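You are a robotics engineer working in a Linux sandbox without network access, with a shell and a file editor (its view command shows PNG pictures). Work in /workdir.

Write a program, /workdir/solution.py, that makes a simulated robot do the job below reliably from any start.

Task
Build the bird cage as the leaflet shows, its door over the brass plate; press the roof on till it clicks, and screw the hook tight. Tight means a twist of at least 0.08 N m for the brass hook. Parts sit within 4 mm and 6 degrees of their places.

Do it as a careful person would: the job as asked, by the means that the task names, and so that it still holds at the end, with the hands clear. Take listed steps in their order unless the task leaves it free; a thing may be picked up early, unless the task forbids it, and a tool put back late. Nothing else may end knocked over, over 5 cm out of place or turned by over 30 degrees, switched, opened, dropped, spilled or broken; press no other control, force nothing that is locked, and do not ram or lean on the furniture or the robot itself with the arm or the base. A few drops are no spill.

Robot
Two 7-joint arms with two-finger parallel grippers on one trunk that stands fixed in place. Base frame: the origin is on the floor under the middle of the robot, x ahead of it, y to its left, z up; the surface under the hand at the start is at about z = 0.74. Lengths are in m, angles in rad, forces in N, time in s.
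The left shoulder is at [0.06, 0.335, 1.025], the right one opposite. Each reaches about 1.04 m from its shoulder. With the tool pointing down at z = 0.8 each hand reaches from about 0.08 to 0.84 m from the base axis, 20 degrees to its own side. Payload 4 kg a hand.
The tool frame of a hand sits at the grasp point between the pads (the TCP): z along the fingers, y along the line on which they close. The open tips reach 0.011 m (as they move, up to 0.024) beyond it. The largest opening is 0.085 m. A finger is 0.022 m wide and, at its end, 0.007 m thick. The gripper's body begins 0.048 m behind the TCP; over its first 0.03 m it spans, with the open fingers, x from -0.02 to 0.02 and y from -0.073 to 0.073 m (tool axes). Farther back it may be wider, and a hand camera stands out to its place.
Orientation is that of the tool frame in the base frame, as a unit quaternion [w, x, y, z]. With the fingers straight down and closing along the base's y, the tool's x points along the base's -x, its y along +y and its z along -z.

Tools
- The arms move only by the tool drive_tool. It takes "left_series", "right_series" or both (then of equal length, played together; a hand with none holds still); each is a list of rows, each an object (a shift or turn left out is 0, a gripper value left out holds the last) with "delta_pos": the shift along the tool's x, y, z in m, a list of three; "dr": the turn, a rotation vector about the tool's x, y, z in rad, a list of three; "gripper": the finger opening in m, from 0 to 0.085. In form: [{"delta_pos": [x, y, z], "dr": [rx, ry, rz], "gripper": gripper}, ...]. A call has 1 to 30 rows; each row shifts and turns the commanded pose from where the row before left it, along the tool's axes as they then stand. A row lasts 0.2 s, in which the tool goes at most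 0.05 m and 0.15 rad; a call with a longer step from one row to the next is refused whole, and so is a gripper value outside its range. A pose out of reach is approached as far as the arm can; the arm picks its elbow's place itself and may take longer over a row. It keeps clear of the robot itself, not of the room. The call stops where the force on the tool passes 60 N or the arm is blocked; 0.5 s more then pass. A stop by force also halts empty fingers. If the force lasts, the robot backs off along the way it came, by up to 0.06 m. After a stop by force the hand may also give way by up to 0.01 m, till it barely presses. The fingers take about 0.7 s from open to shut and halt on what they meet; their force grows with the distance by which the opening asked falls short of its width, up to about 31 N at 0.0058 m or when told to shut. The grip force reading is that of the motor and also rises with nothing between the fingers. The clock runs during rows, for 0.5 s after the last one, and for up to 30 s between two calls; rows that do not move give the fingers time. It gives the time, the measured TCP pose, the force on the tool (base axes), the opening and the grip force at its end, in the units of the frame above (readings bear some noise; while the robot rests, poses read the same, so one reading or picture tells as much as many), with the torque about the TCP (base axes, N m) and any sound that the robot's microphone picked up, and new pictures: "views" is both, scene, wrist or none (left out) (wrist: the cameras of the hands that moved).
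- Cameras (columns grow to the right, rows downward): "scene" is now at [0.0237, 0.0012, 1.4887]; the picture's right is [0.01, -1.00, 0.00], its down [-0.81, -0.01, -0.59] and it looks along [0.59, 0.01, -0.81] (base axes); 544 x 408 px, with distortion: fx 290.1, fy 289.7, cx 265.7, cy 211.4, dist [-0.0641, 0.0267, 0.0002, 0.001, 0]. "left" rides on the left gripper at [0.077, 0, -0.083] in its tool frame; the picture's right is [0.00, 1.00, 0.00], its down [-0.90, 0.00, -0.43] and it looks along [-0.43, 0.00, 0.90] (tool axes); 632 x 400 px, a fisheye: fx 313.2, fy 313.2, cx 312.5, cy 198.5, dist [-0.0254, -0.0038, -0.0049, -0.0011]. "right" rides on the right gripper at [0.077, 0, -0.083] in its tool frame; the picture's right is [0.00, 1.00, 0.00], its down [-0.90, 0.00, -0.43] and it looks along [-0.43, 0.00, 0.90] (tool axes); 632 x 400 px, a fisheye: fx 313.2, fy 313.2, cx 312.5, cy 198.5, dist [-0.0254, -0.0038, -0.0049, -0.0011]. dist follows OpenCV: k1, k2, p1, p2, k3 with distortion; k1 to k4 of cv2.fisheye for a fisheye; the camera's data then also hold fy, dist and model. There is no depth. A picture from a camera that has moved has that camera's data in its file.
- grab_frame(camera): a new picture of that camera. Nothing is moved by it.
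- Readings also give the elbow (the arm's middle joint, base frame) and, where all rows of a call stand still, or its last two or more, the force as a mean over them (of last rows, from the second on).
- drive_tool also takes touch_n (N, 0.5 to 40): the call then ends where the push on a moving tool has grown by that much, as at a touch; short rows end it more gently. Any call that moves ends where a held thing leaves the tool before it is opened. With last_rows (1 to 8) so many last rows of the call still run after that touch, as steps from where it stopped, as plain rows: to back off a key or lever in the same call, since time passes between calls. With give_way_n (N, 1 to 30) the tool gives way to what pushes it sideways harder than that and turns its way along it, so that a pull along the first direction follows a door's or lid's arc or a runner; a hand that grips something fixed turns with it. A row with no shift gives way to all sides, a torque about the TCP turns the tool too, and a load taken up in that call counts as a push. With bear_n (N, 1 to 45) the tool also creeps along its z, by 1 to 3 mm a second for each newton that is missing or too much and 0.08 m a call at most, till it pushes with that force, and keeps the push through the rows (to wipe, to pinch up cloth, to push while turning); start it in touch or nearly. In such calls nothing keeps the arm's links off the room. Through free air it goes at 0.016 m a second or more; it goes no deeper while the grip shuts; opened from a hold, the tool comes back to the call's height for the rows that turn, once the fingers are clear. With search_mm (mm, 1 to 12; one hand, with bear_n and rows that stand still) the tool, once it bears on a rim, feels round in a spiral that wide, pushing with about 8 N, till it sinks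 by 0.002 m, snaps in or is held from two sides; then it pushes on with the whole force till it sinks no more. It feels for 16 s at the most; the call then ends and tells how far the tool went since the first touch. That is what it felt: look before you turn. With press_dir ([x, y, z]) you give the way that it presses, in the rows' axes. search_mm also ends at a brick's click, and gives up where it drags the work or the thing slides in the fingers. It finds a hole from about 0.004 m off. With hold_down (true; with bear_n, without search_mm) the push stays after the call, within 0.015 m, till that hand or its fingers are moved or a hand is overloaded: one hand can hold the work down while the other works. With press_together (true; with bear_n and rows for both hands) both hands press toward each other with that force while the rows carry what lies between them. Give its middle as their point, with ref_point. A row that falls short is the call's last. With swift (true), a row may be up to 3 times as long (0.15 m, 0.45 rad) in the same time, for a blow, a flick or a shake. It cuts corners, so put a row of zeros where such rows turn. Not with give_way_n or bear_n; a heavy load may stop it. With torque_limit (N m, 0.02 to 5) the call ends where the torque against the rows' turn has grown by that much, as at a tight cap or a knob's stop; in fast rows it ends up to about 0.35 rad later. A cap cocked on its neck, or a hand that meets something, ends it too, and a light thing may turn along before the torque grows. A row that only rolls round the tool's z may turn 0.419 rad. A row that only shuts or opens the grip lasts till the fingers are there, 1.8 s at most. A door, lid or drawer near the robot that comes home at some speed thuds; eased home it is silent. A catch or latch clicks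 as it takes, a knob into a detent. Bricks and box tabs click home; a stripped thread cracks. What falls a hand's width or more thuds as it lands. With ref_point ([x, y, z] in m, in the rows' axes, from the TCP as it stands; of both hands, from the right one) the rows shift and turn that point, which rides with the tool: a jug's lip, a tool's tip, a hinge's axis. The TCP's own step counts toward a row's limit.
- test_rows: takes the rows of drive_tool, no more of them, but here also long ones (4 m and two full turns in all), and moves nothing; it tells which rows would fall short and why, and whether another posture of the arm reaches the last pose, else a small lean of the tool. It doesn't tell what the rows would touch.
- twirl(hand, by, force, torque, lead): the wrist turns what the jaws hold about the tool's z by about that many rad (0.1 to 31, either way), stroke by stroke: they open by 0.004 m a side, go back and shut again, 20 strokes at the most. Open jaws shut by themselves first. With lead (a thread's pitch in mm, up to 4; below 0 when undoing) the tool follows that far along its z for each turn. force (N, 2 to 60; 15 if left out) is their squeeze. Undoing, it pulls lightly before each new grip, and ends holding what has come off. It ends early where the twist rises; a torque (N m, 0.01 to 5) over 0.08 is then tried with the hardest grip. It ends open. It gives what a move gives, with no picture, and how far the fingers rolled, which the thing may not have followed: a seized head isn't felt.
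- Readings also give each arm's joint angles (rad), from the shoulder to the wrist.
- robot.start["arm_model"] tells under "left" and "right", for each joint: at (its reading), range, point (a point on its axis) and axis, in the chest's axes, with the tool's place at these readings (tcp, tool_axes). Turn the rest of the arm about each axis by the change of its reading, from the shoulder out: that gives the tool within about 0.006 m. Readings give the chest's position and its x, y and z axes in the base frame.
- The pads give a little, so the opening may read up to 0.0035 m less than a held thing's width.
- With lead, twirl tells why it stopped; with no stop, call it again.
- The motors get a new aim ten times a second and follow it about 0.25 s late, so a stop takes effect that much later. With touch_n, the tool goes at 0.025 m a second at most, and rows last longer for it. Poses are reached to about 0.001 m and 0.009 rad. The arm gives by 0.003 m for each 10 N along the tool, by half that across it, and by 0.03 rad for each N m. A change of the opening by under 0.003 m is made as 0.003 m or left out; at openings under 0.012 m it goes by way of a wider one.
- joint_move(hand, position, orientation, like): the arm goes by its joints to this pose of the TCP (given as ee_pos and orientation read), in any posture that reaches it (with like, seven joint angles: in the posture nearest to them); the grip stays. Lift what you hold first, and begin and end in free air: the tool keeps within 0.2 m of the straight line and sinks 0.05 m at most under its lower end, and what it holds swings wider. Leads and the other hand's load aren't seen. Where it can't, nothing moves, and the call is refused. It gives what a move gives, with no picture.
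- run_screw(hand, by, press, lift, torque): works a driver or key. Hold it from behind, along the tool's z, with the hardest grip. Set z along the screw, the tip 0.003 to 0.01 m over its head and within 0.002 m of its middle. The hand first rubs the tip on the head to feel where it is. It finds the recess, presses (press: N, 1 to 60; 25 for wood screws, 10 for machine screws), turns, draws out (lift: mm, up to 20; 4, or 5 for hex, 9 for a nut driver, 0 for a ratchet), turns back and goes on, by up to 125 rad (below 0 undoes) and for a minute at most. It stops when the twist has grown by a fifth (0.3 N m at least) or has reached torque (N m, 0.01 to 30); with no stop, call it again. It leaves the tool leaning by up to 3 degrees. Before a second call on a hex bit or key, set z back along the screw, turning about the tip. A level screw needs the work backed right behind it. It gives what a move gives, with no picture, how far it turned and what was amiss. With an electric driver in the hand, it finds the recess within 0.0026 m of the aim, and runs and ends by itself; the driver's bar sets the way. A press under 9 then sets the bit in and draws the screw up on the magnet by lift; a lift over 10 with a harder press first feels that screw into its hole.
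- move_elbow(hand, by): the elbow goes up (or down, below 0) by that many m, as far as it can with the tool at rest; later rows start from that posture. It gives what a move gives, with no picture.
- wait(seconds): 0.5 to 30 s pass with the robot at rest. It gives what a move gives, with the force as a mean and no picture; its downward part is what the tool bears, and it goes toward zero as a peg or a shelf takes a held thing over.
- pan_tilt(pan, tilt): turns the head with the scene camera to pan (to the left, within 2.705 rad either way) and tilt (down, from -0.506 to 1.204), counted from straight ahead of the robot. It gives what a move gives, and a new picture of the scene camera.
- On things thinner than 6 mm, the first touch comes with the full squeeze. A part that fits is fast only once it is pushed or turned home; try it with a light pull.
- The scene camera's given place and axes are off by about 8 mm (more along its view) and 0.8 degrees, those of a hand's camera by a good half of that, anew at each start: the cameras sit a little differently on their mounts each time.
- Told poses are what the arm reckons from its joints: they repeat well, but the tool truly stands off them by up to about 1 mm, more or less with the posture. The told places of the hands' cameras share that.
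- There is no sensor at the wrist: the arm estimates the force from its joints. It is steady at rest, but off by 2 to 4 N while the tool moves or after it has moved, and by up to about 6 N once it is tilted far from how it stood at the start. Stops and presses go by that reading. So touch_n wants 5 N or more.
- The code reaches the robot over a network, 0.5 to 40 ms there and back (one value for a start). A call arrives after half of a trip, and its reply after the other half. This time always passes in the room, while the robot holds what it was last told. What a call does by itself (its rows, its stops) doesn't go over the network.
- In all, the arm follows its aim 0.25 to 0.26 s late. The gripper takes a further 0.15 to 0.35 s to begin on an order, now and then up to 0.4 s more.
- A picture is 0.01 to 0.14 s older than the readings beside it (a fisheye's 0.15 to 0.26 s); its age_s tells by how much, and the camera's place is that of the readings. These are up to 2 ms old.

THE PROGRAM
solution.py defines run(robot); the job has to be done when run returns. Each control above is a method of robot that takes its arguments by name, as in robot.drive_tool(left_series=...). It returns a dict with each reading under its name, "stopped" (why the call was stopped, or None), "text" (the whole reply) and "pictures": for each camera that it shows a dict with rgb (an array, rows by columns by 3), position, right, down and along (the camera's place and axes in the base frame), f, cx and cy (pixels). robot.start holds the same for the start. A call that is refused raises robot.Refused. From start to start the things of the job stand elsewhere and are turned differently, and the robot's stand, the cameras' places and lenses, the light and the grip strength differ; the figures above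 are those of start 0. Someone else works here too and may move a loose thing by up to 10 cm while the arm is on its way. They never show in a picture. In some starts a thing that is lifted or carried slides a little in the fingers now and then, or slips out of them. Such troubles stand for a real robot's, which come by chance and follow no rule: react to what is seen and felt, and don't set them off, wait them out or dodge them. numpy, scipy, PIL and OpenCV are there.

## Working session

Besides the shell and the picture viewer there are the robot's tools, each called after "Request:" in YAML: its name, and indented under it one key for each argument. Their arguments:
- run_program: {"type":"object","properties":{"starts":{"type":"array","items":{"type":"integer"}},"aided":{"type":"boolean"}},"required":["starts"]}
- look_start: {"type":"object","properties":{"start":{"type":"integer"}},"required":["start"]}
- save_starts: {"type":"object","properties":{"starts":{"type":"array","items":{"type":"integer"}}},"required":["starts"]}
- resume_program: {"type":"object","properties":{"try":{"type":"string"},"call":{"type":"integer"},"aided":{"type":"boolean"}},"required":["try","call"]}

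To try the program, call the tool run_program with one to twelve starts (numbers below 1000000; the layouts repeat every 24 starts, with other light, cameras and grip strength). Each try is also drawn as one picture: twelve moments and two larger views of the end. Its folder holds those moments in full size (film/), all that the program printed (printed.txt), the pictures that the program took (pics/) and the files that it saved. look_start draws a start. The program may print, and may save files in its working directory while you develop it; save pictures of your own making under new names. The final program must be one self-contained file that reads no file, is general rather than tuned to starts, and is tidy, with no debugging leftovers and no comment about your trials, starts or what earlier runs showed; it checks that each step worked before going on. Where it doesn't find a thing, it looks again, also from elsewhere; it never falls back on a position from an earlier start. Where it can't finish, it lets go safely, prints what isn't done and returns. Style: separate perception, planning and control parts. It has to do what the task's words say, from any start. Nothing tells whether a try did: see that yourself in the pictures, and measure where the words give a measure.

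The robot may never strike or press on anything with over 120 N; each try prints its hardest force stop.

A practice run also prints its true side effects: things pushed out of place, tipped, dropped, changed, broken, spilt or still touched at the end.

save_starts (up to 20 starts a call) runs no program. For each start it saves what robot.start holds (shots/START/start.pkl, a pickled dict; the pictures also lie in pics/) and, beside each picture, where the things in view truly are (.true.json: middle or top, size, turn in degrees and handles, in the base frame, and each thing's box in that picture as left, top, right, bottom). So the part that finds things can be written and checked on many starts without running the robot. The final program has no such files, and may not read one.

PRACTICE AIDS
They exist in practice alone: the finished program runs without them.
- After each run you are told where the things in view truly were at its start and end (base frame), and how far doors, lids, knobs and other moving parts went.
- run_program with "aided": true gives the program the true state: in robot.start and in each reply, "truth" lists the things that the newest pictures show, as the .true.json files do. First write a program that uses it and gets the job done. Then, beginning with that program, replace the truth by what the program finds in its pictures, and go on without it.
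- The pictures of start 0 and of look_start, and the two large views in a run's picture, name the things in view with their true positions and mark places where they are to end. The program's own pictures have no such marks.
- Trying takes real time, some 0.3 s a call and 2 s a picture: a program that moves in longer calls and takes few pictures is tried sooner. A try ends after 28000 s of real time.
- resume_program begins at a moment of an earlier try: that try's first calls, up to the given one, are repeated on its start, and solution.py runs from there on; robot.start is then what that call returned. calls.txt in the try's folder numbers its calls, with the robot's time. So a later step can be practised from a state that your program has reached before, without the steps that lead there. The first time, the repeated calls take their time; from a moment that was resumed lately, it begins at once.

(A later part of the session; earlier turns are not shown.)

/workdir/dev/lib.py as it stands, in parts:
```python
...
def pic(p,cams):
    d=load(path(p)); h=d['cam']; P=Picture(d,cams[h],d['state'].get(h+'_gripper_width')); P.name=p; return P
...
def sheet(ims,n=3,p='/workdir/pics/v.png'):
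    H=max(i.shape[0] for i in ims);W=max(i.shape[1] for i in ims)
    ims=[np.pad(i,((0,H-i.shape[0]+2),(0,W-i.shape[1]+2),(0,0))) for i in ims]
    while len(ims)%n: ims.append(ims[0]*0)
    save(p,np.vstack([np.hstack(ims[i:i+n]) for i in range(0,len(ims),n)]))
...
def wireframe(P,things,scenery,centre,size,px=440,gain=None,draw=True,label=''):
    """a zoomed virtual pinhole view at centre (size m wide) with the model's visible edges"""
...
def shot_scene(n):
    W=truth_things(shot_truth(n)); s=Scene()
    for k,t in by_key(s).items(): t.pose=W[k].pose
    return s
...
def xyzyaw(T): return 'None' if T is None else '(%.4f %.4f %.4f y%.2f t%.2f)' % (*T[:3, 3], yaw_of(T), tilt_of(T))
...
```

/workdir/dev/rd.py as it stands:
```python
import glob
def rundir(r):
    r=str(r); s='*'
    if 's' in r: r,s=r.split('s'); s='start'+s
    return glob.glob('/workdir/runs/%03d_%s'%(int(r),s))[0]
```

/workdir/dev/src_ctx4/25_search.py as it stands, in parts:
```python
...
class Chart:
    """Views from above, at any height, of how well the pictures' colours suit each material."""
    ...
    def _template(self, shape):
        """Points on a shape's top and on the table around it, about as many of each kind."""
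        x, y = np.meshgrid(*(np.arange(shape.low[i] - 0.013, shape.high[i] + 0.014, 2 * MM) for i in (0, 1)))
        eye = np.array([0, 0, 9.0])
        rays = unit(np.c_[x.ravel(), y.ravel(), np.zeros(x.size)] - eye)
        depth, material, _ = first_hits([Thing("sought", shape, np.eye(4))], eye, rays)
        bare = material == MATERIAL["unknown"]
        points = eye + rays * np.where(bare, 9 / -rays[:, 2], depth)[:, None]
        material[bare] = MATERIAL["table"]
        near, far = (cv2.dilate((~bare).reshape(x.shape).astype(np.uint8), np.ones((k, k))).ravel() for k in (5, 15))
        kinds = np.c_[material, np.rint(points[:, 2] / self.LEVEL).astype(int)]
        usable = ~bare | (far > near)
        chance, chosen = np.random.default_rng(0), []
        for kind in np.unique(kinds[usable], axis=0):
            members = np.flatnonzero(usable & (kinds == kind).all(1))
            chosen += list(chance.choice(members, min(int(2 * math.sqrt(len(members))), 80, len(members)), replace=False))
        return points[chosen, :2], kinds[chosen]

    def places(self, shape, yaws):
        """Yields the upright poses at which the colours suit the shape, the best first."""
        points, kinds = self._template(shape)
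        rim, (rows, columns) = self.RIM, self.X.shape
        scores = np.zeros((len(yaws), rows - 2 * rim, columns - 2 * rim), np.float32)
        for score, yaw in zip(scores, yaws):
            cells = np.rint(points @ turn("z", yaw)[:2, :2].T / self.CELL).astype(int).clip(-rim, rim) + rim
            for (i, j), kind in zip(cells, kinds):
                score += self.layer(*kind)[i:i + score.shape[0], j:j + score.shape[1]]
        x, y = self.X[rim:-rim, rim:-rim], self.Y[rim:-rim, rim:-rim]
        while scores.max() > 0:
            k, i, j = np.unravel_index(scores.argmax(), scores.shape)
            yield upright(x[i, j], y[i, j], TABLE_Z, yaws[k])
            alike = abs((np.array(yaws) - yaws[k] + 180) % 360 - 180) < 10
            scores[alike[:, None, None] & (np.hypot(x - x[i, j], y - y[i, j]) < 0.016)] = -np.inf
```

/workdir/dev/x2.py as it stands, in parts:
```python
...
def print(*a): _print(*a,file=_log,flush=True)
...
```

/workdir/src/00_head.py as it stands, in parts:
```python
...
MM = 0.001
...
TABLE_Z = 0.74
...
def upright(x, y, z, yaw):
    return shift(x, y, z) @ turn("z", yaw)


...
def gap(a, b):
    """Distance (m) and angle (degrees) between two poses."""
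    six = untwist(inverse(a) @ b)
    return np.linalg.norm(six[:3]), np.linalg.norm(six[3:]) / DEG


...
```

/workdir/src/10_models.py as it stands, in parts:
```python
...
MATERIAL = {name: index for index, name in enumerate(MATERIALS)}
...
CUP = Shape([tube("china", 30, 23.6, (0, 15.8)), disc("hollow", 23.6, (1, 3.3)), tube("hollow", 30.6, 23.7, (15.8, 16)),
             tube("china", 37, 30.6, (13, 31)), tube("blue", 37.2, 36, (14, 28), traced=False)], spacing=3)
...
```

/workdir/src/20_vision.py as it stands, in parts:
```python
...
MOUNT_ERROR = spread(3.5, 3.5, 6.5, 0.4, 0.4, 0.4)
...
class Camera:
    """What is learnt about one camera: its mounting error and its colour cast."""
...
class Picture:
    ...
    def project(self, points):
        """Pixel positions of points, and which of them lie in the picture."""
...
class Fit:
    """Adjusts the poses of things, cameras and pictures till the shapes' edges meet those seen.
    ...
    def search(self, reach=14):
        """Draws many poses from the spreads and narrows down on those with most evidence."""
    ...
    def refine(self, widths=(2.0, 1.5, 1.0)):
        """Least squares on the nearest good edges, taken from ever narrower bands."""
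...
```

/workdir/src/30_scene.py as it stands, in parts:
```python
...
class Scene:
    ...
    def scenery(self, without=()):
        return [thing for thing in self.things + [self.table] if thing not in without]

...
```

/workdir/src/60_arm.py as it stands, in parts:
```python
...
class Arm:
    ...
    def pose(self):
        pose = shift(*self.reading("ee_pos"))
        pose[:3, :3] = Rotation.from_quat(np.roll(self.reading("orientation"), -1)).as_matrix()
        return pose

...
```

```bash
cd /workdir && cat dev/s3.py; cat dev/lib.py; cat dev/debug.py; cat dev/res.py dev/mkres.py dev/sum.sh dev/sup.py
```

```text
exec(open('/workdir/dev/lib.py').read())
import time
for st in map(int,sys.argv[1:]):
    cams={h:Camera(h) for h in('left','right')}
    P=[pic(f'23s{st}/p00{k}',cams) for k in range(4)]
    t=time.time()
    for c in cams.values(): Fit([p for p in P if p.camera is c],[],[],{c:MOUNT_ERROR},True).search(40).search(24).search(10).refine()
    T=shot_scene(st); out=[]; known=[t for t in T.things if t.shape is not CUP]
    th=T.cups[0]; g=Group(T.company(th),th.pose); res=[]; ch=Chart(P,known)
    for pose in itertools.islice(ch.places(g.shape,[0]),6):
            g.pose=pose; near=sorted(P,key=lambda p:np.linalg.norm(p.view[:2,3]-pose[:2,3]))[:2]
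            fit=Fit(near,[g],known+[T.table],{g:ROUGH,**{p:ARM_ERROR for p in near}}).search().refine(); pose=g.pose
            k=int(np.argmin([gap(q.pose,pose)[0] for q in T.cups]))
            res.append('%d %.0f:%02.0f'%(k,gap(T.cups[k].pose,pose)[0]/MM,100*fit.support(g)))
    ch=Chart(P,[]); F=T.frame.pose; br=[]
    for q in QUARTERS:
        pts=apply(F@turn('z',q),np.c_[np.full(13,-103.5),np.linspace(-27,27,13),np.full(13,28.5)]*MM); v=[]
        for p in P:
            px,ins=p.project(pts); v.append((likeness(p.tones(p.sample(px[None])[0]),COLOURS[MATERIAL['brass']])*ins).mean())
        br.append(np.array(v))
    print(st,' | '.join(res),'brass',*br)
import glob,pickle,sys,os
for _f in sorted(glob.glob('/workdir/src/*.py')): exec(compile(open(_f).read(),_f,'exec'))
np.set_printoptions(suppress=True,precision=2,linewidth=170)
def load(p): return pickle.load(open(p,'rb'))
def path(p):
    if p.endswith('.pkl'): return p
    r,n=p.split('/'); r,st=(r.split('s')+['*'])[:2]; return glob.glob(f'/workdir/runs/{int(r):03d}_start{st}/{n}.pkl')[0]
def pic(p,cams):
    d=load(path(p)); h=d['cam']; P=Picture(d,cams[h],d['state'].get(h+'_gripper_width')); P.name=p; return P
def save(p,im): cv2.imwrite(p,np.ascontiguousarray(im[:,:,::-1]))
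def sheet(ims,n=3,p='/workdir/pics/v.png'):
    H=max(i.shape[0] for i in ims);W=max(i.shape[1] for i in ims)
    ims=[np.pad(i,((0,H-i.shape[0]+2),(0,W-i.shape[1]+2),(0,0))) for i in ims]
    while len(ims)%n: ims.append(ims[0]*0)
    save(p,np.vstack([np.hstack(ims[i:i+n]) for i in range(0,len(ims),n)]))
def overlay(fit,P,s=2,crop=None,size=None,only=None):
    tr=[(t,f) for t,f in zip(fit.traces,fit.found) if t.picture is P]
    im=P.data['rgb']; g=min(2.0,110/np.median(im)); im=np.clip(im*g,0,255).astype(np.uint8)
    x0=y0=0
    if crop:
        px=np.vstack([t.pixels for t,f in tr if only is None or t.thing in only] or [np.array([[0,0],[631,399]])]); lo=np.maximum(px.min(0)-12,0).astype(int); hi=(px.max(0)+12).astype(int)
        x0,y0=lo; im=im[y0:hi[1],x0:hi[0]]; s=min(size/max(im.shape[:2]),6)
    im=cv2.resize(im,None,fx=s,fy=s,interpolation=cv2.INTER_CUBIC)
    for t,f in tr:
        px=(P.project(apply(t.thing.pose,t.points))[0]-(x0,y0)+0.5)*s-0.5
        for p,ok in zip(px,f): cv2.circle(im,(int(p[0]*16),int(p[1]*16)),16,(0,255,0) if ok else (255,0,0),-1,cv2.LINE_AA,4)
    return im[::-1,::-1].copy() if P.pads is not None else im
def mmdeg(T): return untwist(T)/spread(1,1,1,1,1,1)
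def grid(P,T,w,h,px=500,step=10,o2=(0,0),plane='xy',off=0,label='',gain=None):
    """rectified view of a plane of pose T (mm)"""
    res=w/px; U,V=np.meshgrid(o2[0]-w/2+np.arange(px)*res,o2[1]+h/2-np.arange(int(h/res))*res)
    L=np.full(U.shape+(3,),float(off)); L[...,'xyz'.index(plane[0])]=U; L[...,'xyz'.index(plane[1])]=V
    im=P.sample(P.project(apply(T,L*MM))[0]); im=np.clip(im*(gain or min(2.5,120/np.median(im))),0,255).astype(np.uint8); H=im.shape[0]
    us=np.arange(np.ceil((o2[0]-w/2)/step),(o2[0]+w/2)/step)*step; vs=np.arange(np.ceil((o2[1]-h/2)/step),(o2[1]+h/2)/step)*step
    k=max(1,int(np.ceil(30*res/step)))
    for u in us:
        X=int(round((u-o2[0]+w/2)/res))
        if round(u/step)%k==0: cv2.putText(im,'%d'%u,(X-10,H-4),0,0.36,(255,255,0),1)
        for v in vs: cv2.drawMarker(im,(X,int(round((h/2-(v-o2[1]))/res))),(0,255,255),cv2.MARKER_CROSS,4,1)
    for v in vs: cv2.putText(im,'%d'%v,(1,int(round((h/2-(v-o2[1]))/res))+4),0,0.36,(255,255,0),1)
    cv2.putText(im,label,(40,14),0,0.5,(255,255,255),1)
    return im

from scipy.spatial import cKDTree
def dimfit(pics,items,scenery,free,fingers=False,rounds=4,widths=(2.0,1.5,1.0),sig=2.0,fixed=(),show=True):
    """items: list of (things, builder, dims dict). Fits dims with poses."""
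    targets=[t for th,_,_ in items for t in th]
    fit=Fit(pics,targets,scenery,free,fingers)
    keys=[(i,k) for i,(_,_,d) in enumerate(items) for k in d if k not in fixed]
    d0={ik:items[ik[0]][2][ik[1]] for ik in keys}
    for r in range(rounds):
        for th,b,d in items:
            s=b(**d)
            for t in th: t.shape=s
        band=widths if r<rounds-2 else (1.0,0.8,0.7)
        fit._trace(math.ceil(3*band[0]))
        pert={ik:items[ik[0]][1](**{**items[ik[0]][2],ik[1]:items[ik[0]][2][ik[1]]+1e-5}) for ik in keys}
        JD=[]
        for tr in fit.traces:
            J=np.zeros((len(tr.points),len(keys)))
            if tr.thing in targets:
                eye=apply(inverse(tr.thing.pose),tr.picture.view[:3,3]); E=tr.thing.shape.edges(eye)[0]
                idx=cKDTree(E).query(tr.points)[1]; g=tr.linearise()[2]@tr.thing.pose[:3,:3]
                for j,ik in enumerate(keys):
                    if tr.thing in items[ik[0]][0]:
                        E2=pert[ik].edges(eye)[0]
                        if len(E2)!=len(E): continue
                        J[:,j]=(((E2-E)[idx]/1e-5)*g).sum(1)
            JD.append(J)
        JD=np.vstack(JD)*sig
        ev=np.vstack([t.evidence for t in fit.traces]); pl=np.vstack([t.places for t in fit.traces])
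        x0=np.array([(items[i][2][k]-d0[i,k])/sig for i,k in keys]); x=x0.copy(); n=len(fit.state)
        for w in np.repeat(band,2):
            off,rows=fit._linearise(); off=off+JD@(x-x0); A=np.c_[rows,JD]
            ms=pl-off[:,None]; W=ev*np.exp(-0.5*(ms/w)**2); best=np.arange(len(A)),W.argmax(1); m,wt=ms[best],W[best]
            H=A.T@(A*wt[:,None])+np.eye(A.shape[1]); st=np.r_[fit.state,x]; st=st+np.linalg.solve(H,A.T@(wt*m)-st)
            fit._set(st[:n]); x=st[n:]
        for (i,k),v in zip(keys,x): items[i][2][k]=d0[i,k]+v*sig
    sd=np.sqrt(np.diag(np.linalg.inv(H)))[n:]*sig
    for th,b,d in items:
        s=b(**d)
        for t in th: t.shape=s
    if show: print(' '.join(f'{k}={items[i][2][k]:.1f}({s:.1f})' for (i,k),s in zip(keys,sd)),' rms',np.sqrt((wt*m*m).sum()/wt.sum()).round(2))
    return fit.refine((1.0,0.8))
def wireframe(P,things,scenery,centre,size,px=440,gain=None,draw=True,label=''):
    """a zoomed virtual pinhole view at centre (size m wide) with the model's visible edges"""
    eye=P.view[:3,3]; z=unit(np.array(centre)-eye); x=unit(np.cross(z,UP if abs(z[2])<.97 else [1,0,0])); y=np.cross(z,x); D=np.linalg.norm(centre-eye)
    U,V=np.meshgrid(*[(np.arange(px)-px/2)*size/px]*2)
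    im=P.sample(P.project(np.array(centre)+U[...,None]*x+V[...,None]*y)[0]); im=np.clip(im*(gain or min(3,115/np.median(im))),0,255).astype(np.uint8)
    for t in things if draw else []:
        s=Shape(t.shape.solids,size/MM/70); pts=apply(t.pose,s.edges(apply(inverse(t.pose),eye))[0]); r=pts-eye
        uv=np.c_[r@x,r@y]/(r@z)[:,None]*D*px/size+px/2; k=((uv>0)&(uv<px)).all(1); r,uv=r[k],uv[k]
        if not len(r): continue
        dep=first_hits(list({*scenery,t}),eye,unit(r))[0]
        for p in uv[dep>np.linalg.norm(r,axis=1)-0.0004]: cv2.circle(im,(int(p[0]*16),int(p[1]*16)),10,(0,255,255),-1,cv2.LINE_AA,4)
    cv2.putText(im,label or P.name,(4,14),0,0.45,(255,255,0),1)
    return im
def show(names,n=3,s=1.0,gain=None):
    ims=[]
    for nm in names:
        d=load(path(nm)); im=d['rgb']; g=gain or min(2.0,110/np.median(im)); im=np.clip(im*g,0,255).astype(np.uint8)
        if d['down'][2]>0: im=im[::-1,::-1]
        im=cv2.resize(im,None,fx=s,fy=s,interpolation=cv2.INTER_CUBIC); cv2.putText(im,nm+' '+d.get('tag',''),(4,14),0,0.5,(255,255,0),1); ims.append(im)
    sheet(ims,n)
def cams0():
    cams={h:Camera(h) for h in('left','right')}
    cams['left'].pose=twist(spread(2.8,2.2,-1.8,-.48,-.54,0)); cams['right'].pose=twist(spread(-.5,-6,-2.8,-.36,.1,.32)); return cams
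def toolpose(nm,h):
    s=load(path(nm))['state']; T=shift(*s[h+'_ee_pos']); T[:3,:3]=Rotation.from_quat(np.roll(s[h+'_orientation'],-1)).as_matrix(); return T
def scene_at(nm,cams=None):
    """Scene with the poses believed when the picture was taken"""
    s=Scene(); d=load(path(nm))
    for t in s.things: t.pose=d['things'][t.name]
    return s
exec(open('/workdir/dev/truth.py').read())
def by_key(s): return dict(frame=s.frame, pan=s.pan, rack=s.rack, front=s.front, side1=s.sides[0], side2=s.sides[1], back=s.back, cup1=s.cups[0], cup2=s.cups[1], perch=s.perch, pholder=s.perch_holder, door=s.door, dholder=s.door_holder, roof=s.roof, hook=s.hook)
def shot_scene(n):
    W=truth_things(shot_truth(n)); s=Scene()
    for k,t in by_key(s).items(): t.pose=W[k].pose
    return s
def shot_pic(n,h):
    st=load(f'/workdir/shots/{n}/start.pkl'); cam=Camera(h); P=Picture(st['pictures'][h],cam,st.get(h+'_gripper_width')); P.name=f's{n}{h[0]}'
    if h!='scene': Fit([P],[],[],{cam:MOUNT_ERROR},True).search(40).search(24).search(10).refine()
    return P
def material_samples(P,s,out):
    pts=np.vstack([apply(t.pose,t.shape.cloud) for t in s.things]+[np.c_[np.random.rand(3000,2)*(.6,1.1)+(.44,-.57),np.full(3000,.74)]]); eye=P.view[:3,3]
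    pts=pts+np.random.randn(*pts.shape)*.004; px,ins=P.project(pts); pts,px=pts[ins],px[ins]; r=unit(pts-eye)
    sc=s.scenery()+([Thing('h',P.pads,P.tool)] if P.pads else [])
    d,m,_=first_hits(sc,eye,r); ok=np.ones(len(r),bool); a=unit(np.cross(r,[.3,.2,1])); b=np.cross(r,a)
    for v in(a,-a,b,-b): ok&=first_hits(sc,eye,unit(r+v*1.8/313))[1]==m
    T=P.tones(P.sample(px[None])[0])
    for k,i in MATERIAL.items():
        if (ok&(m==i)).sum()>8: out.setdefault(k,[]).append((P.name,T[ok&(m==i)]))
def cams0():
    cams={h:Camera(h) for h in('left','right')}
    for h,p in load('/workdir/dev/cams0.pkl').items(): cams[h].pose=p
    return cams
from rd import rundir
def state_scene(run,call=None):
    """Scene and cameras from the last state dump at or before call"""
    fs=sorted(glob.glob(rundir(run)+'/state_*.pkl'),key=lambda f:int(f.split('_')[-1][:-4])); fs=[f for f in fs if call is None or int(f.split('_')[-1][:-4])<=call]
    st=load(fs[-1]); s=Scene(); by={t.name:t for t in s.things}
    def orth(p):
        if p is None: return None
        p=np.array(p); u,_,v=np.linalg.svd(p[:3,:3]); p[:3,:3]=u@v; return p
    for n,p in st['poses'].items(): by[n].pose=orth(p)
    s.holders={by[h]:[by[p] for p in ps] for h,ps in st['holders'].items()}
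    cams={h:Camera(h) for h in('left','right')}
    for k,p in st['cams'].items(): cams[k].pose=p
    return s,cams
def xyzyaw(T): return 'None' if T is None else '(%.4f %.4f %.4f y%.2f t%.2f)' % (*T[:3, 3], yaw_of(T), tilt_of(T))
FITS=[]
_ref=Fit.refine
def _r(self,*a,**k):
    r=_ref(self,*a,**k); FITS.append(self); self.poses={t:t.pose for t in self.targets}
    if VERBOSE: print('  FIT',' '.join('%s %s:'%(t.name,xyzyaw(t.pose))+'/'.join('%.2f'%self.support(t,p) for p in self.pictures) for t in self.targets),'n',sum(len(t.points) for t in self.traces))
    return r
Fit.refine=_r; VERBOSE=False
def fitpics(fit,**k):
    for t,p in fit.poses.items(): t.pose=p
    return [overlay(fit,P,**k) for P in fit.pictures]


# ---------------------------------------------------------------- development only
import pickle, time, sys, traceback
np.set_printoptions(suppress=True, precision=2, linewidth=200)
_log = open('log.txt', 'w')
def log(*a): print(*a, file=_log, flush=True)
def mmdeg(T): return untwist(T) / spread(1, 1, 1, 1, 1, 1)
def xyzyaw(T): return 'None' if T is None else '(%.4f %.4f %.4f y%.2f t%.2f)' % (*T[:3, 3], yaw_of(T), tilt_of(T))
_KN = {'time', 'chest position', 'chest axes', 'head pan, tilt', 'truth'}
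DEV = {'calls': 0, 'pics': 0, 'truth': {}, 'tag': '', 'things': None}
_call = Rig.call
def _dev_call(self, control, **a):
    DEV['calls'] += 1
    try: r = _call(self, control, **a)
    except Trouble as e: log('   REFUSED', e, {k: np.round(v, 3) for k, v in a.items() if k in ('position', 'orientation', 'like')}); raise
    extra = [l for l in r['text'].split('\n') if l.split(':')[0] not in _KN and not l.startswith(('left_', 'right_', 'picture')) and 'joints allow' not in l]
    if control == 'grab_frame':
        cam = a['camera']; d = dict(r['pictures'][cam]); d['cam'] = cam; d['truth'] = r.get('truth'); d['tag'] = DEV['tag']
        d['state'] = {k: v for k, v in self.readings.items() if k not in ('pictures', 'arm_model', 'truth')}
        if DEV['things']: d['things'] = {t.name: t.pose for t in DEV['things']}
        name = 'p%03d' % DEV['pics']; DEV['pics'] += 1; DEV['last'] = d
        pickle.dump(d, open(name + '.pkl', 'wb')); log('  #%d' % DEV['calls'], name, cam, DEV['tag'])
    elif control != 'wait':
        for h in ('left', 'right'):
            if a.get('hand') == h or h + '_series' in a:
                opts = {k: v for k, v in a.items() if k not in ('hand', 'position', 'orientation', 'like') and 'series' not in k}
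                log('  #%d' % DEV['calls'], h[0], control[:5], len(a.get(h + '_series', [])), opts or '', r[h + '_ee_pos'], 'F', r[h + '_contact_force'], r[h + '_torque'], 'w', r[h + '_gripper_width'],
                    'q', np.array(r[h + '_joint angles']), 'ey %.2f' % r[h + '_elbow'][1], 't', r['time'])
    if extra and control != 'grab_frame': log('      >>', ' | '.join(extra)[:400])
    return r
Rig.call = _dev_call
def snap(arm, tag):
    DEV['tag'] = tag; p = arm.look(); DEV['tag'] = ''; return p
def _wrap(cls, name, before=None, after=None):
    f = getattr(cls, name)
    def g(self, *a, **k):
        if before: before(self, *a, **k)
        t = time.process_time(); r = f(self, *a, **k)
        if after: after(self, r, time.process_time() - t, *a, **k)
        return r
    setattr(cls, name, g)
def _fit_done(fit, r, t, *a, **k):
    if DEV.get('quiet'): return
    out = []
    for item, six in zip(fit.free, (fit.state * fit.scale).reshape(-1, 6)):
        if not isinstance(item, Picture): out.append('%s %s' % (item.name, np.round(six / spread(1, 1, 1, 1, 1, 1), 1)))
    sup = ' '.join('%s:' % th.name + '/'.join('%.2f' % fit.support(th, p) for p in fit.pictures) for th in fit.targets)
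    log('     FIT', sup, '|', ' '.join(out), 'n', sum(len(t.points) for t in fit.traces))
    ims = []
    for P in fit.pictures:
        im = P.data['rgb']; im = np.clip(im * min(2.0, 110 / np.median(im)), 0, 255).astype(np.uint8); im = cv2.resize(im, None, fx=2, fy=2, interpolation=cv2.INTER_CUBIC)
        for tr, f in zip(fit.traces, fit.found):
            if tr.picture is P:
                for p, ok in zip((P.project(apply(tr.thing.pose, tr.points))[0] + .5) * 2 - .5, f): cv2.circle(im, (int(p[0] * 16), int(p[1] * 16)), 16, (0, 255, 0) if ok else (255, 0, 0), -1, cv2.LINE_AA, 4)
        ims.append(im[::-1, ::-1] if P.data['down'][2] > 0 else im)
    DEV['fits'] = DEV.get('fits', 0) + 1
    if len({i.shape for i in ims}) == 1: cv2.imwrite('f%03d_p%03d.jpg' % (DEV['fits'], DEV['pics'] - 1), np.vstack(ims)[:, :, ::-1])
_wrap(Fit, 'refine', after=_fit_done)
for _n in ('run', 'lift', 'carry_over', 'insert', 'put_back', 'check'):
    _wrap(Handling, _n, before=lambda self, *a, _n=_n, **k: (log('==', _n, self.part.name, '%s cost %.1f' % (self.arm.side, self.plan.cost) if _n == 'run' else ''), DEV.update(tag=_n + ' ' + self.part.name)))
_wrap(Job, 'install', before=lambda self, step: dump(self))
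_wrap(Job, 'drag_rack', before=lambda self, *a: (log('== drag', xyzyaw(self.scene.rack.pose)), DEV.update(tag='drag')), after=lambda self, r, t, *a: log('     DRAGGED', r, xyzyaw(self.scene.rack.pose)))
_wrap(Crew, 'look_around', before=lambda self, *a: (log('== look_around'), DEV.update(tag='around')))
_wrap(Scene, 'find', before=lambda *a: DEV.update(quiet=True), after=lambda self, r, t, thing, pics: (DEV.update(quiet=False), log('     FIND', thing.name, len(r), xyzyaw(thing.pose), '%.1fs' % t)))
_wrap(Arm, 'bring', before=lambda self, place, step, *a, **k: log('     BRING', np.round(mmdeg(inverse(place) @ self.load.pose), 2)) if step < 0.01 else 0)
_wrap(Handling, 'sight', after=lambda self, r, t, *a, **k: log('     HOLD', np.round(mmdeg(self.arm.hold @ self.plan.grip), 1), '%.1fs' % t))
_wrap(Handling, 'lower', after=lambda self, r, t, *a, **k: log('     LOWERED', r, np.round(mmdeg(inverse(self.goal()) @ self.part.pose), 2)))
_wrap(Handling, 'check', after=lambda self, r, t, thing, place: log('     CHECK', thing.name, np.round(mmdeg(inverse(place()) @ thing.pose), 2), xyzyaw(thing.pose)))
_wrap(Job, '__init__', after=lambda self, r, t, robot: DEV.update(things=self.scene.things))
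def _trouble(self, *a): Exception.__init__(self, *a); log('TROUBLE', *a, '#%d' % DEV['calls'])
Trouble.__init__ = _trouble
def dump(job):
    s = job.scene
    st = {'poses': {t.name: t.pose for t in s.things}, 'holders': {h.name: [p.name for p in ps] for h, ps in s.holders.items()}, 'cams': {k: a.camera.pose for k, a in job.crew.arms.items()},
          'back': {k: a.way_back for k, a in job.crew.arms.items()}, 'rack_home': job.rack_home, 'left': len(job.steps)}
    pickle.dump(st, open('state_%03d.pkl' % DEV['calls'], 'wb'))
def restore(job, st):
    s = job.scene; by = {t.name: t for t in s.things}; A = lambda p: None if p is None else np.array(p)
    for n, p in st['poses'].items(): by[n].pose = A(p)
    s.holders = {by[h]: [by[p] for p in ps] for h, ps in st['holders'].items()}
    for k, p in st['cams'].items(): job.crew.arms[k].camera.pose = A(p); job.crew.arms[k].way_back = A(st['back'][k])
    job.rack_home = A(st['rack_home']); job.steps = job.steps[len(job.steps) - st['left']:]
_run0 = Job.run
def _resumed(self):
    restore(self, ST); self.crew.clear_hands = lambda: None; self.crew.survey = lambda: None; _run0(self)
Job.run = _resumed
"""mkres.py run call -> dev/_st.py with ST = state"""
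import sys,glob,pickle,numpy as np
from rd import rundir
st=pickle.load(open(rundir(sys.argv[1])+'/state_%03d.pkl'%int(sys.argv[2]),'rb'))
def c(x):
    if isinstance(x,dict): return {k:c(v) for k,v in x.items()}
    if isinstance(x,np.ndarray): return x.tolist()
    return x
open('/workdir/dev/_st.py','w').write('ST = '+repr(c(st))+'\n')
#!/bin/bash
# sum.sh RUN: key lines for each start
for d in $(ls -d /workdir/runs/$(printf %03d $1)_* | sort -V); do echo "=== $(basename $d)"; grep -E "${2:-TROUBLE|== run|CHECK|LOWERED F|DRAGGED|REFUSED|heard|Traceback}" $d/log.txt | sed -E 's/ +/ /g' | cut -c1-${3:-150}; done
import sys,re,glob,collections,numpy as np
for d in sorted(glob.glob('/workdir/runs/%03d_*'%int(sys.argv[1])),key=lambda s:int(s.split('start')[1])):
    S=collections.defaultdict(list); phase=''
    for l in open(d+'/log.txt'):
        if l.startswith('=='): phase=l.split()[1]
        m=re.match(r'\s+FIT ([a-z ]+):([\d./]+)',l)
        if m and phase: S[m[1].replace('first ','').replace('second ',''),{'run':'g','drag':'g','lift':'l','check':'c'}.get(phase,'i')].append([float(x) for x in m[2].split('/')])
    out=collections.defaultdict(str)
    for (n,p),v in S.items():
        k=max(map(len,v)); a=np.array([x for x in v if len(x)==k])
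        out[n]+=' %s %s(%02.0f)'%(p,'/'.join('%02.0f'%(100*x) for x in np.median(a,0)),100*a.max(1).min())
    print(d.split('/')[-1],' | '.join(n.split()[0][:5]+n.split()[-1][:1]+v for n,v in out.items() if len(sys.argv)<3 or re.search(sys.argv[2],n)))
```

```bash
cd /workdir && time python3 dev/s3.py 0 1 2 3 4 5 6 7 8 9 10 11 2>&1 | sed 's/brass.*//'
```

```text
0 1 2:86 | 0 2:92 | 0 604:45 | 0 584:38 | 0 660:00 | 0 578:11 
1 0 1:97 | 1 2:89 | 1 631:00 | 0 655:11 | 1 617:06 | 1 576:00 
2 1 2:89 | 0 2:83 | 0 566:08 | 0 564:10 | 0 586:14 | 1 600:00 
3 0 3:97 | 1 2:96 | 0 172:37 | 0 103:15 | 0 86:11 | 0 94:20 
4 1 1:95 | 0 1:97 | 1 252:09 
5 0 1:95 | 1 1:94 | 0 695:00 | 0 678:00 | 1 252:00 | 0 663:00 
6 1 1:80 | 0 1:92 | 0 647:09 | 0 622:00 | 0 584:00 | 1 279:00 
7 1 1:95 | 0 2:95 | 0 597:00 | 0 530:20 | 0 568:00 | 0 577:38 
8 0 2:97 | 1 2:84 | 0 660:00 | 0 596:00 | 0 84:28 | 0 575:00 
9 0 655:33 | 0 636:00 | 0 636:00 | 1 1:85 | 0 634:00 | 0 653:23 
10 1 2:96 | 0 1:98 | 0 594:04 | 0 659:17 | 0 623:05 | 0 572:09 
11 1 1:97 | 0 1:97 | 1 128:44 | 1 233:15 | 0 256:00 | 1 84:10 
real	0m30.658s
user	0m40.405s
sys	0m0.455s
```

```bash
cd /workdir && grep -nE "== |LOWERED|HOLD|CHECK" runs/028_start1/log.txt | grep -A60 "run second seed" | head -90 | cut -c1-150; ls runs/028_start1/state*; ls runs/028_start0/state*
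```

```text
698:== run second seed cup right cost 9.5
712:== lift second seed cup 
716:     HOLD [-1.1 -0.4  1.8  0.1  0.5 -0.2] 0.1s
717:== carry_over second seed cup 
725:     HOLD [-1.4  0.6  2.6 -0.9  0.  -0.2] 1.9s
732:     HOLD [-1.2  0.7  2.5 -1.1 -0.1 -0.1] 1.9s
734:== insert second seed cup 
739:     HOLD [-1.5  1.   2.7 -1.4 -0.1 -0.2] 2.1s
746:     HOLD [-1.6  1.   2.5 -1.5 -0.1 -0.3] 2.1s
753:     HOLD [-1.2  0.9  2.2 -1.5 -0.2 -0.5] 2.1s
757:     LOWERED False [ 0.26  0.39  6.25  0.09  0.38 -0.49]
765:     HOLD [-5.7  1.   2.5 -2.5 12.1  2.6] 4.4s
774:     HOLD [-4.8  0.5  1.7  0.4 12.8  8.6] 3.5s
781:     HOLD [-5.5  0.9  2.2  0.2 12.9  8.8] 1.7s
784:     LOWERED False [ 0.21  0.29 10.16 -0.17 -0.22 -0.04]
790:     HOLD [-5.1  0.8  2.   0.4 12.8  8.9] 1.7s
797:     HOLD [-5.3  0.9  1.5  0.5 12.8  9.1] 1.7s
804:     HOLD [-5.6  0.9  2.6  0.6 12.8  9.2] 1.7s
811:     HOLD [-5.6  0.8  2.6  0.7 12.7  9.2] 1.7s
816:     LOWERED False [ 0.23 -0.07  9.45  0.12  0.25 -0.05]
822:     HOLD [-5.8  1.   3.   0.5 12.6  9.1] 1.8s
829:     HOLD [-5.1  1.   2.2  0.6 12.5  9.2] 1.8s
833:     LOWERED False [-0.24 -1.86  5.88  0.02 -0.1  -0.03]
840:     HOLD [-5.7  1.1  2.7  0.5 12.7  9.5] 2.9s
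847:     HOLD [-5.3  1.3  2.   0.4 12.7  9.5] 1.8s
850:     LOWERED False [ 1.15  0.17  9.32  0.03 -0.15  0.06]
856:     HOLD [-5.1  0.9  1.9  0.7 12.1  9.6] 1.8s
863:     HOLD [-5.   0.9  1.8  0.8 11.7  9.6] 1.8s
870:     HOLD [-5.3  1.   2.4  0.9 11.6  9.7] 1.8s
877:     HOLD [-5.2  1.1  2.1  0.8 11.1  9.7] 1.9s
880:     LOWERED False [-0.66 -0.95  6.58 -0.03 -0.24  0.29]
883:== put_back second seed cup 
891:     LOWERED True [  54.03  178.51 -101.16    0.13   -0.12   95.16]
894:== look_around
917:== run second seed cup right cost 9.3
928:== lift second seed cup 
932:     HOLD [-1.3  0.5  2.  -0.4 -0.2 -0. ] 0.1s
933:== carry_over second seed cup 
941:     HOLD [-2.   0.9  2.6 -0.8 -0.3  0.1] 1.8s
943:== insert second seed cup 
948:     HOLD [-1.6  0.7  2.1 -0.7  0.4  0.1] 2.0s
956:     HOLD [-1.1  1.   1.7 -0.9 -1.   1.7] 3.1s
963:     HOLD [-1.3  1.   1.6 -1.  -0.8  1.7] 2.0s
966:     LOWERED False [-0.36 -0.6   8.39 -0.15  0.73 -0.28]
972:     HOLD [-1.5  0.9  2.  -1.  -1.   1.7] 2.0s
979:     HOLD [-1.5  1.1  1.7 -1.  -0.6  1.7] 2.0s
982:     LOWERED False [-0.16 -0.31  8.51 -0.11  0.65  0.06]
988:     HOLD [-1.7  0.9  1.6 -0.8 -0.6  1.7] 2.0s
995:     HOLD [-1.6  0.9  2.  -0.8 -0.2  1.7] 2.0s
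1002:     HOLD [-2.1  0.9  2.4 -0.8 -0.2  1.7] 2.0s
1009:     HOLD [-2.3  0.9  2.5 -0.8  0.3  1.8] 2.2s
1012:     LOWERED False [ 0.6   0.56  7.86  0.16  0.82 -0.31]
1018:     HOLD [-1.9  1.   2.2 -0.7  0.4  1.7] 2.1s
1025:     HOLD [-1.9  1.1  1.9 -0.6  0.2  1.9] 2.0s
1032:     HOLD [-1.8  1.2  1.8 -0.4 -0.   2. ] 2.0s
1039:     HOLD [-1.8  1.   2.4 -0.1 -0.2  2.2] 2.0s
1042:     LOWERED False [-0.39 -1.39  8.84 -0.34 -0.11  0.32]
1048:     HOLD [-2.   1.3  2.5 -0.4  0.   2.3] 2.0s
1055:     HOLD [-2.1  1.   2.5 -0.  -0.1  2.4] 2.1s
1062:     HOLD [-2.1  1.   2.6  0.2 -0.4  2.6] 2.0s
1065:     LOWERED True [ 0.98 -0.25 -0.17 -0.6  -0.08  0.28]
1068:== check second seed cup 
1073:     CHECK second seed cup [ 1.36 -0.22  0.91 -0.34  0.36  0.28] (0.6836 -0.0642 0.8405 y160.22 t0.78)
1074:== run perch left cost 0.7
1092:== lift perch 
1096:     HOLD [ 0.4 -0.5  1.8  0.3 -1.8  0.1] 0.1s
1097:== carry_over perch 
1105:     HOLD [-0.7  0.2  1.8  0.3 -0.2  0.1] 2.6s
1112:     HOLD [-0.9  0.4  1.8  0.2 -0.1 -0.1] 2.6s
1114:== insert perch 
1119:     HOLD [-1.2  0.3  1.7  0.3 -0.1 -0. ] 2.6s
1126:     HOLD [-0.3  0.3  1.8  0.3 -0.3 -0.1] 2.4s
1133:     HOLD [-1.1  0.5  1.4  0.2 -0.1 -0.1] 2.5s
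1140:     HOLD [-0.5  0.5  1.4  0.2 -0.2 -0.1] 2.5s
1145:     LOWERED True [-0.46 -0.29 -0.61 -0.32  0.14 -0.03]
1148:== check perch 
1153:     CHECK perch [ 0.46 -0.17 -0.74 -0.32 -0.07  0.03] (0.6148 -0.0198 0.8453 y90.02 t0.33)
1154:== run front grille left cost 4.8
1173:== lift front grille 
1177:     HOLD [ 0.3  0.  -0.4 -0.   0.5 -0.1] 0.1s
1178:== carry_over front grille 
1186:     HOLD [ 7.8 -0.6  5.6  0.4  0.1  0.9] 2.0s
1193:     HOLD [ 7.6 -0.9  5.6  0.6  0.2  1. ] 2.0s
1200:     HOLD [ 7.5 -0.8  5.7  0.5  0.2  1. ] 2.2s
1202:== insert front grille 
1207:     HOLD [ 7.5 -1.   5.3  0.6  0.2  1.1] 2.0s
1214:     HOLD [ 6.9 -0.9  5.4  0.8  0.1  1.1] 2.0s
1221:     HOLD [ 7.1 -0.8  5.3  0.7  0.1  1.2] 2.0s
1228:     HOLD [ 7.4 -0.9  5.5  0.9  0.2  1.1] 2.1s
1233:     LOWERED True [ 0.23 -0.05  0.48 -0.08 -0.15  0.11]
runs/028_start1/state_042.pkl
runs/028_start1/state_102.pkl
runs/028_start1/state_167.pkl
runs/028_start1/state_217.pkl
runs/028_start1/state_293.pkl
runs/028_start1/state_366.pkl
runs/028_start1/state_437.pkl
runs/028_start1/state_492.pkl
runs/028_start1/state_648.pkl
runs/028_start1/state_760.pkl
runs/028_start1/state_817.pkl
runs/028_start1/state_880.pkl
runs/028_start1/state_932.pkl
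runs/028_start1/state_995.pkl
runs/028_start0/state_056.pkl
runs/028_start0/state_095.pkl
runs/028_start0/state_154.pkl
runs/028_start0/state_250.pkl
runs/028_start0/state_327.pkl
runs/028_start0/state_382.pkl
runs/028_start0/state_439.pkl
runs/028_start0/state_480.pkl
runs/028_start0/state_539.pkl
runs/028_start0/state_586.pkl
runs/028_start0/state_644.pkl
```

```bash
cd /workdir && cat > dev/t1.py <<'E'
exec(open('/workdir/dev/lib.py').read())
ims=[]
for st in (9,0,4):
    cams={h:Camera(h) for h in('left','right')}
    P=[pic(f'23s{st}/p00{k}',cams) for k in range(4)]
    for c in cams.values(): Fit([p for p in P if p.camera is c],[],[],{c:MOUNT_ERROR},True).search(40).search(24).search(10).refine()
    T=shot_scene(st)
    for c in T.cups:
        for p in P[2:]:
            ims.append(wireframe(p,[c],T.scenery(),c.pose[:3,3]+(0,0,.02),0.09,260,draw=False,gain=1.0))
ch=Chart(P,[]); pts,kinds=ch._template(CUP); print(np.unique(kinds,axis=0,return_counts=True))
sheet(ims,4)
E
python3 dev/t1.py
```

```text
(array([[ 0,  0],
       [ 6,  1],
       [ 6,  2],
       [ 6,  4],
       [10,  0],
       [10,  2]]), array([47,  2,  2, 19, 20, 16]))
```

View /workdir/pics/v.png

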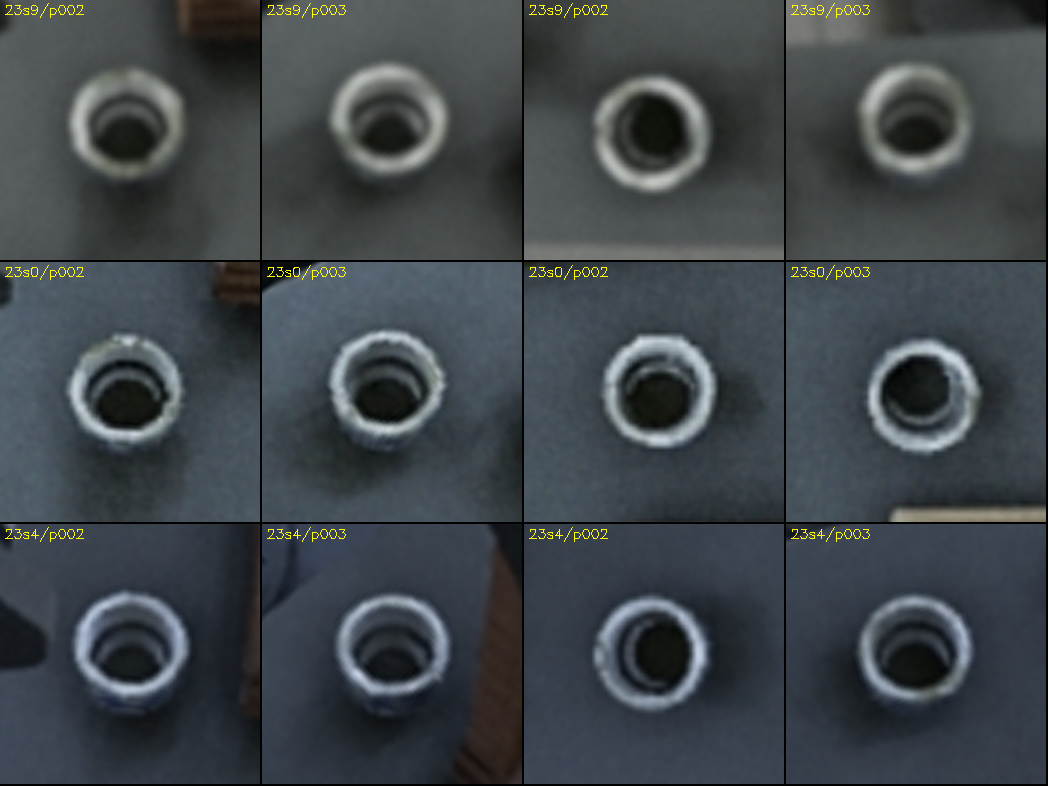

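```bash
cd /workdir && cat > dev/t1.py <<'E'
exec(open('/workdir/dev/lib.py').read())
ims=[]
for st in (9,):
    cams={h:Camera(h) for h in('left','right')}
    P=[pic(f'23s{st}/p00{k}',cams) for k in range(4)]
    for c in cams.values(): Fit([p for p in P if p.camera is c],[],[],{c:MOUNT_ERROR},True).search(40).search(24).search(10).refine()
    T=shot_scene(st); known=[t for t in T.things if t.shape is not CUP]
    ch=Chart(P,known)
    L=list(itertools.islice(ch.places(CUP,[0]),10))
    for p in L: print(xyzyaw(p))
    print([xyzyaw(c.pose) for c in T.cups])
    for Q in P:
        im=np.clip(Q.rgb*1.3,0,255).astype(np.uint8)
        for k,p in enumerate(L):
            px=Q.project(p[None,:3,3]+(0,0,.03))[0][0]; cv2.putText(im,str(k),(int(px[0]),int(px[1])),0,0.5,(255,0,0),1)
        ims.append(im)
sheet(ims,2)
E
python3 dev/t1.py
```

```text
(0.8920 0.3470 0.7400 y0.00 t0.00)
(0.8890 0.3200 0.7400 y0.00 t0.00)
(0.4180 0.4730 0.7400 y0.00 t0.00)
(0.4600 -0.2380 0.7400 y0.00 t0.00)
(0.8770 0.3320 0.7400 y0.00 t0.00)
(0.4150 0.4940 0.7400 y0.00 t0.00)
(0.6160 -0.3430 0.7400 y0.00 t0.00)
(0.4660 0.2270 0.7400 y0.00 t0.00)
(0.8740 0.3980 0.7400 y0.00 t0.00)
(0.8800 0.4250 0.7400 y0.00 t0.00)
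['(0.4860 -0.1670 0.7400 y-68.00 t0.00)', '(0.4590 -0.2400 0.7400 y-93.00 t0.00)']
```

View /workdir/pics/v.png

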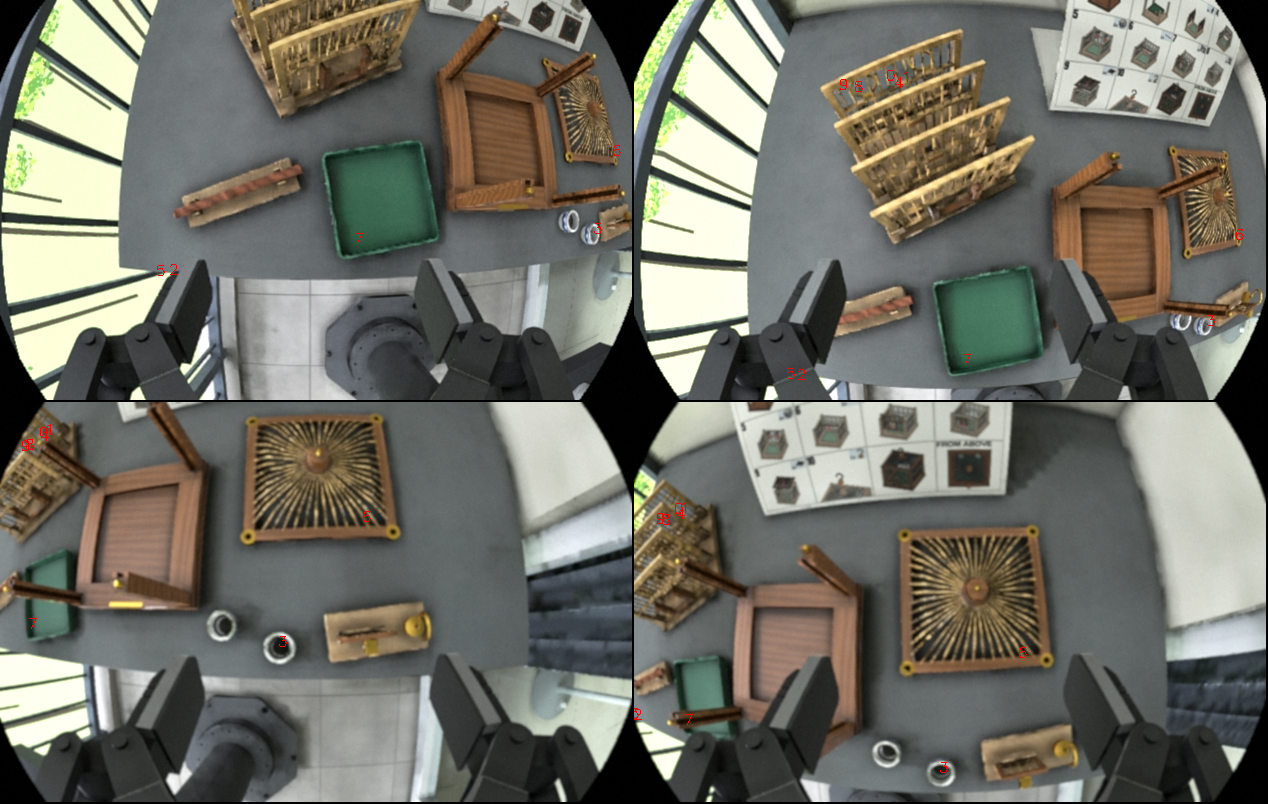

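```bash
cd /workdir && cat > dev/t1.py <<'E'
exec(open('/workdir/dev/lib.py').read())
src=open('/workdir/src/25_search.py').read()
variants={'drop':src.replace('usable = ~bare | (far > near)','usable = (~bare | (far > near)) & (material != MATERIAL["hollow"])'),
 'top':src.replace('        near, far = (cv2.dilate','        points[(material == MATERIAL["hollow"]), 2] = .028\n        near, far = (cv2.dilate')}
for st in range(12):
    cams={h:Camera(h) for h in('left','right')}
    P=[pic(f'23s{st}/p00{k}',cams) for k in range(4)]
    for c in cams.values(): Fit([p for p in P if p.camera is c],[],[],{c:MOUNT_ERROR},True).search(40).search(24).search(10).refine()
    T=shot_scene(st); known=[t for t in T.things if t.shape is not CUP]
    out=[]
    for n,s in variants.items():
        s=s.replace('yield upright(x[i, j], y[i, j], TABLE_Z, yaws[k])','yield upright(x[i, j], y[i, j], TABLE_Z, yaws[k]), scores[k,i,j]')
        exec(s)
        ch=Chart(P,known)
        L=list(itertools.islice(ch.places(CUP,[0]),4))
        out.append(n+' '+' '.join('%.0f:%.1f'%(min(gap(q.pose,p)[0] for q in T.cups)/MM,sc) for p,sc in L))
    print(st,' | '.join(out))
E
python3 dev/t1.py
```

```text
0 drop 2:9.2 1:6.6 500:1.0 466:0.7 | top 2:7.6 1:6.0 599:0.2 575:0.1
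1 drop 2:5.8 382:4.8 337:4.7 1:4.5 | top 2:5.2 2:3.4 282:0.4 629:0.3
2 drop 2:5.9 2:5.8 362:3.9 338:3.6 | top 2:5.1 2:4.6 570:0.3 561:0.2
3 drop 3:8.3 1:4.8 186:0.0 107:0.0 | top 3:6.7 1:4.5 186:0.0 85:0.0
4 drop 0:8.7 1:7.0 427:1.3 411:0.6 | top 0:7.3 1:6.0 124:0.0 253:0.0
5 drop 2:7.8 1:6.6 370:4.6 414:4.5 | top 2:7.2 2:5.8 695:0.2 678:0.2
6 drop 1:9.2 1:7.7 408:3.4 451:2.7 | top 1:7.8 1:7.2 647:0.2 244:0.0
7 drop 1:10.4 1:8.5 319:2.3 324:1.4 | top 1:9.2 1:6.9 627:0.6 597:0.4
8 drop 2:5.1 367:4.7 4:3.9 415:3.3 | top 2:4.6 4:2.9 666:0.1 596:0.1
9 drop 415:5.5 452:5.3 408:3.0 436:2.7 | top 2:1.5 2:0.5 655:0.5 207:0.3
10 drop 3:9.2 1:7.6 376:5.0 408:4.7 | top 1:7.5 1:6.6 598:0.3 657:0.3
11 drop 0:7.9 2:7.4 338:4.9 363:3.5 | top 0:7.5 1:6.0 125:0.2 113:0.0
```

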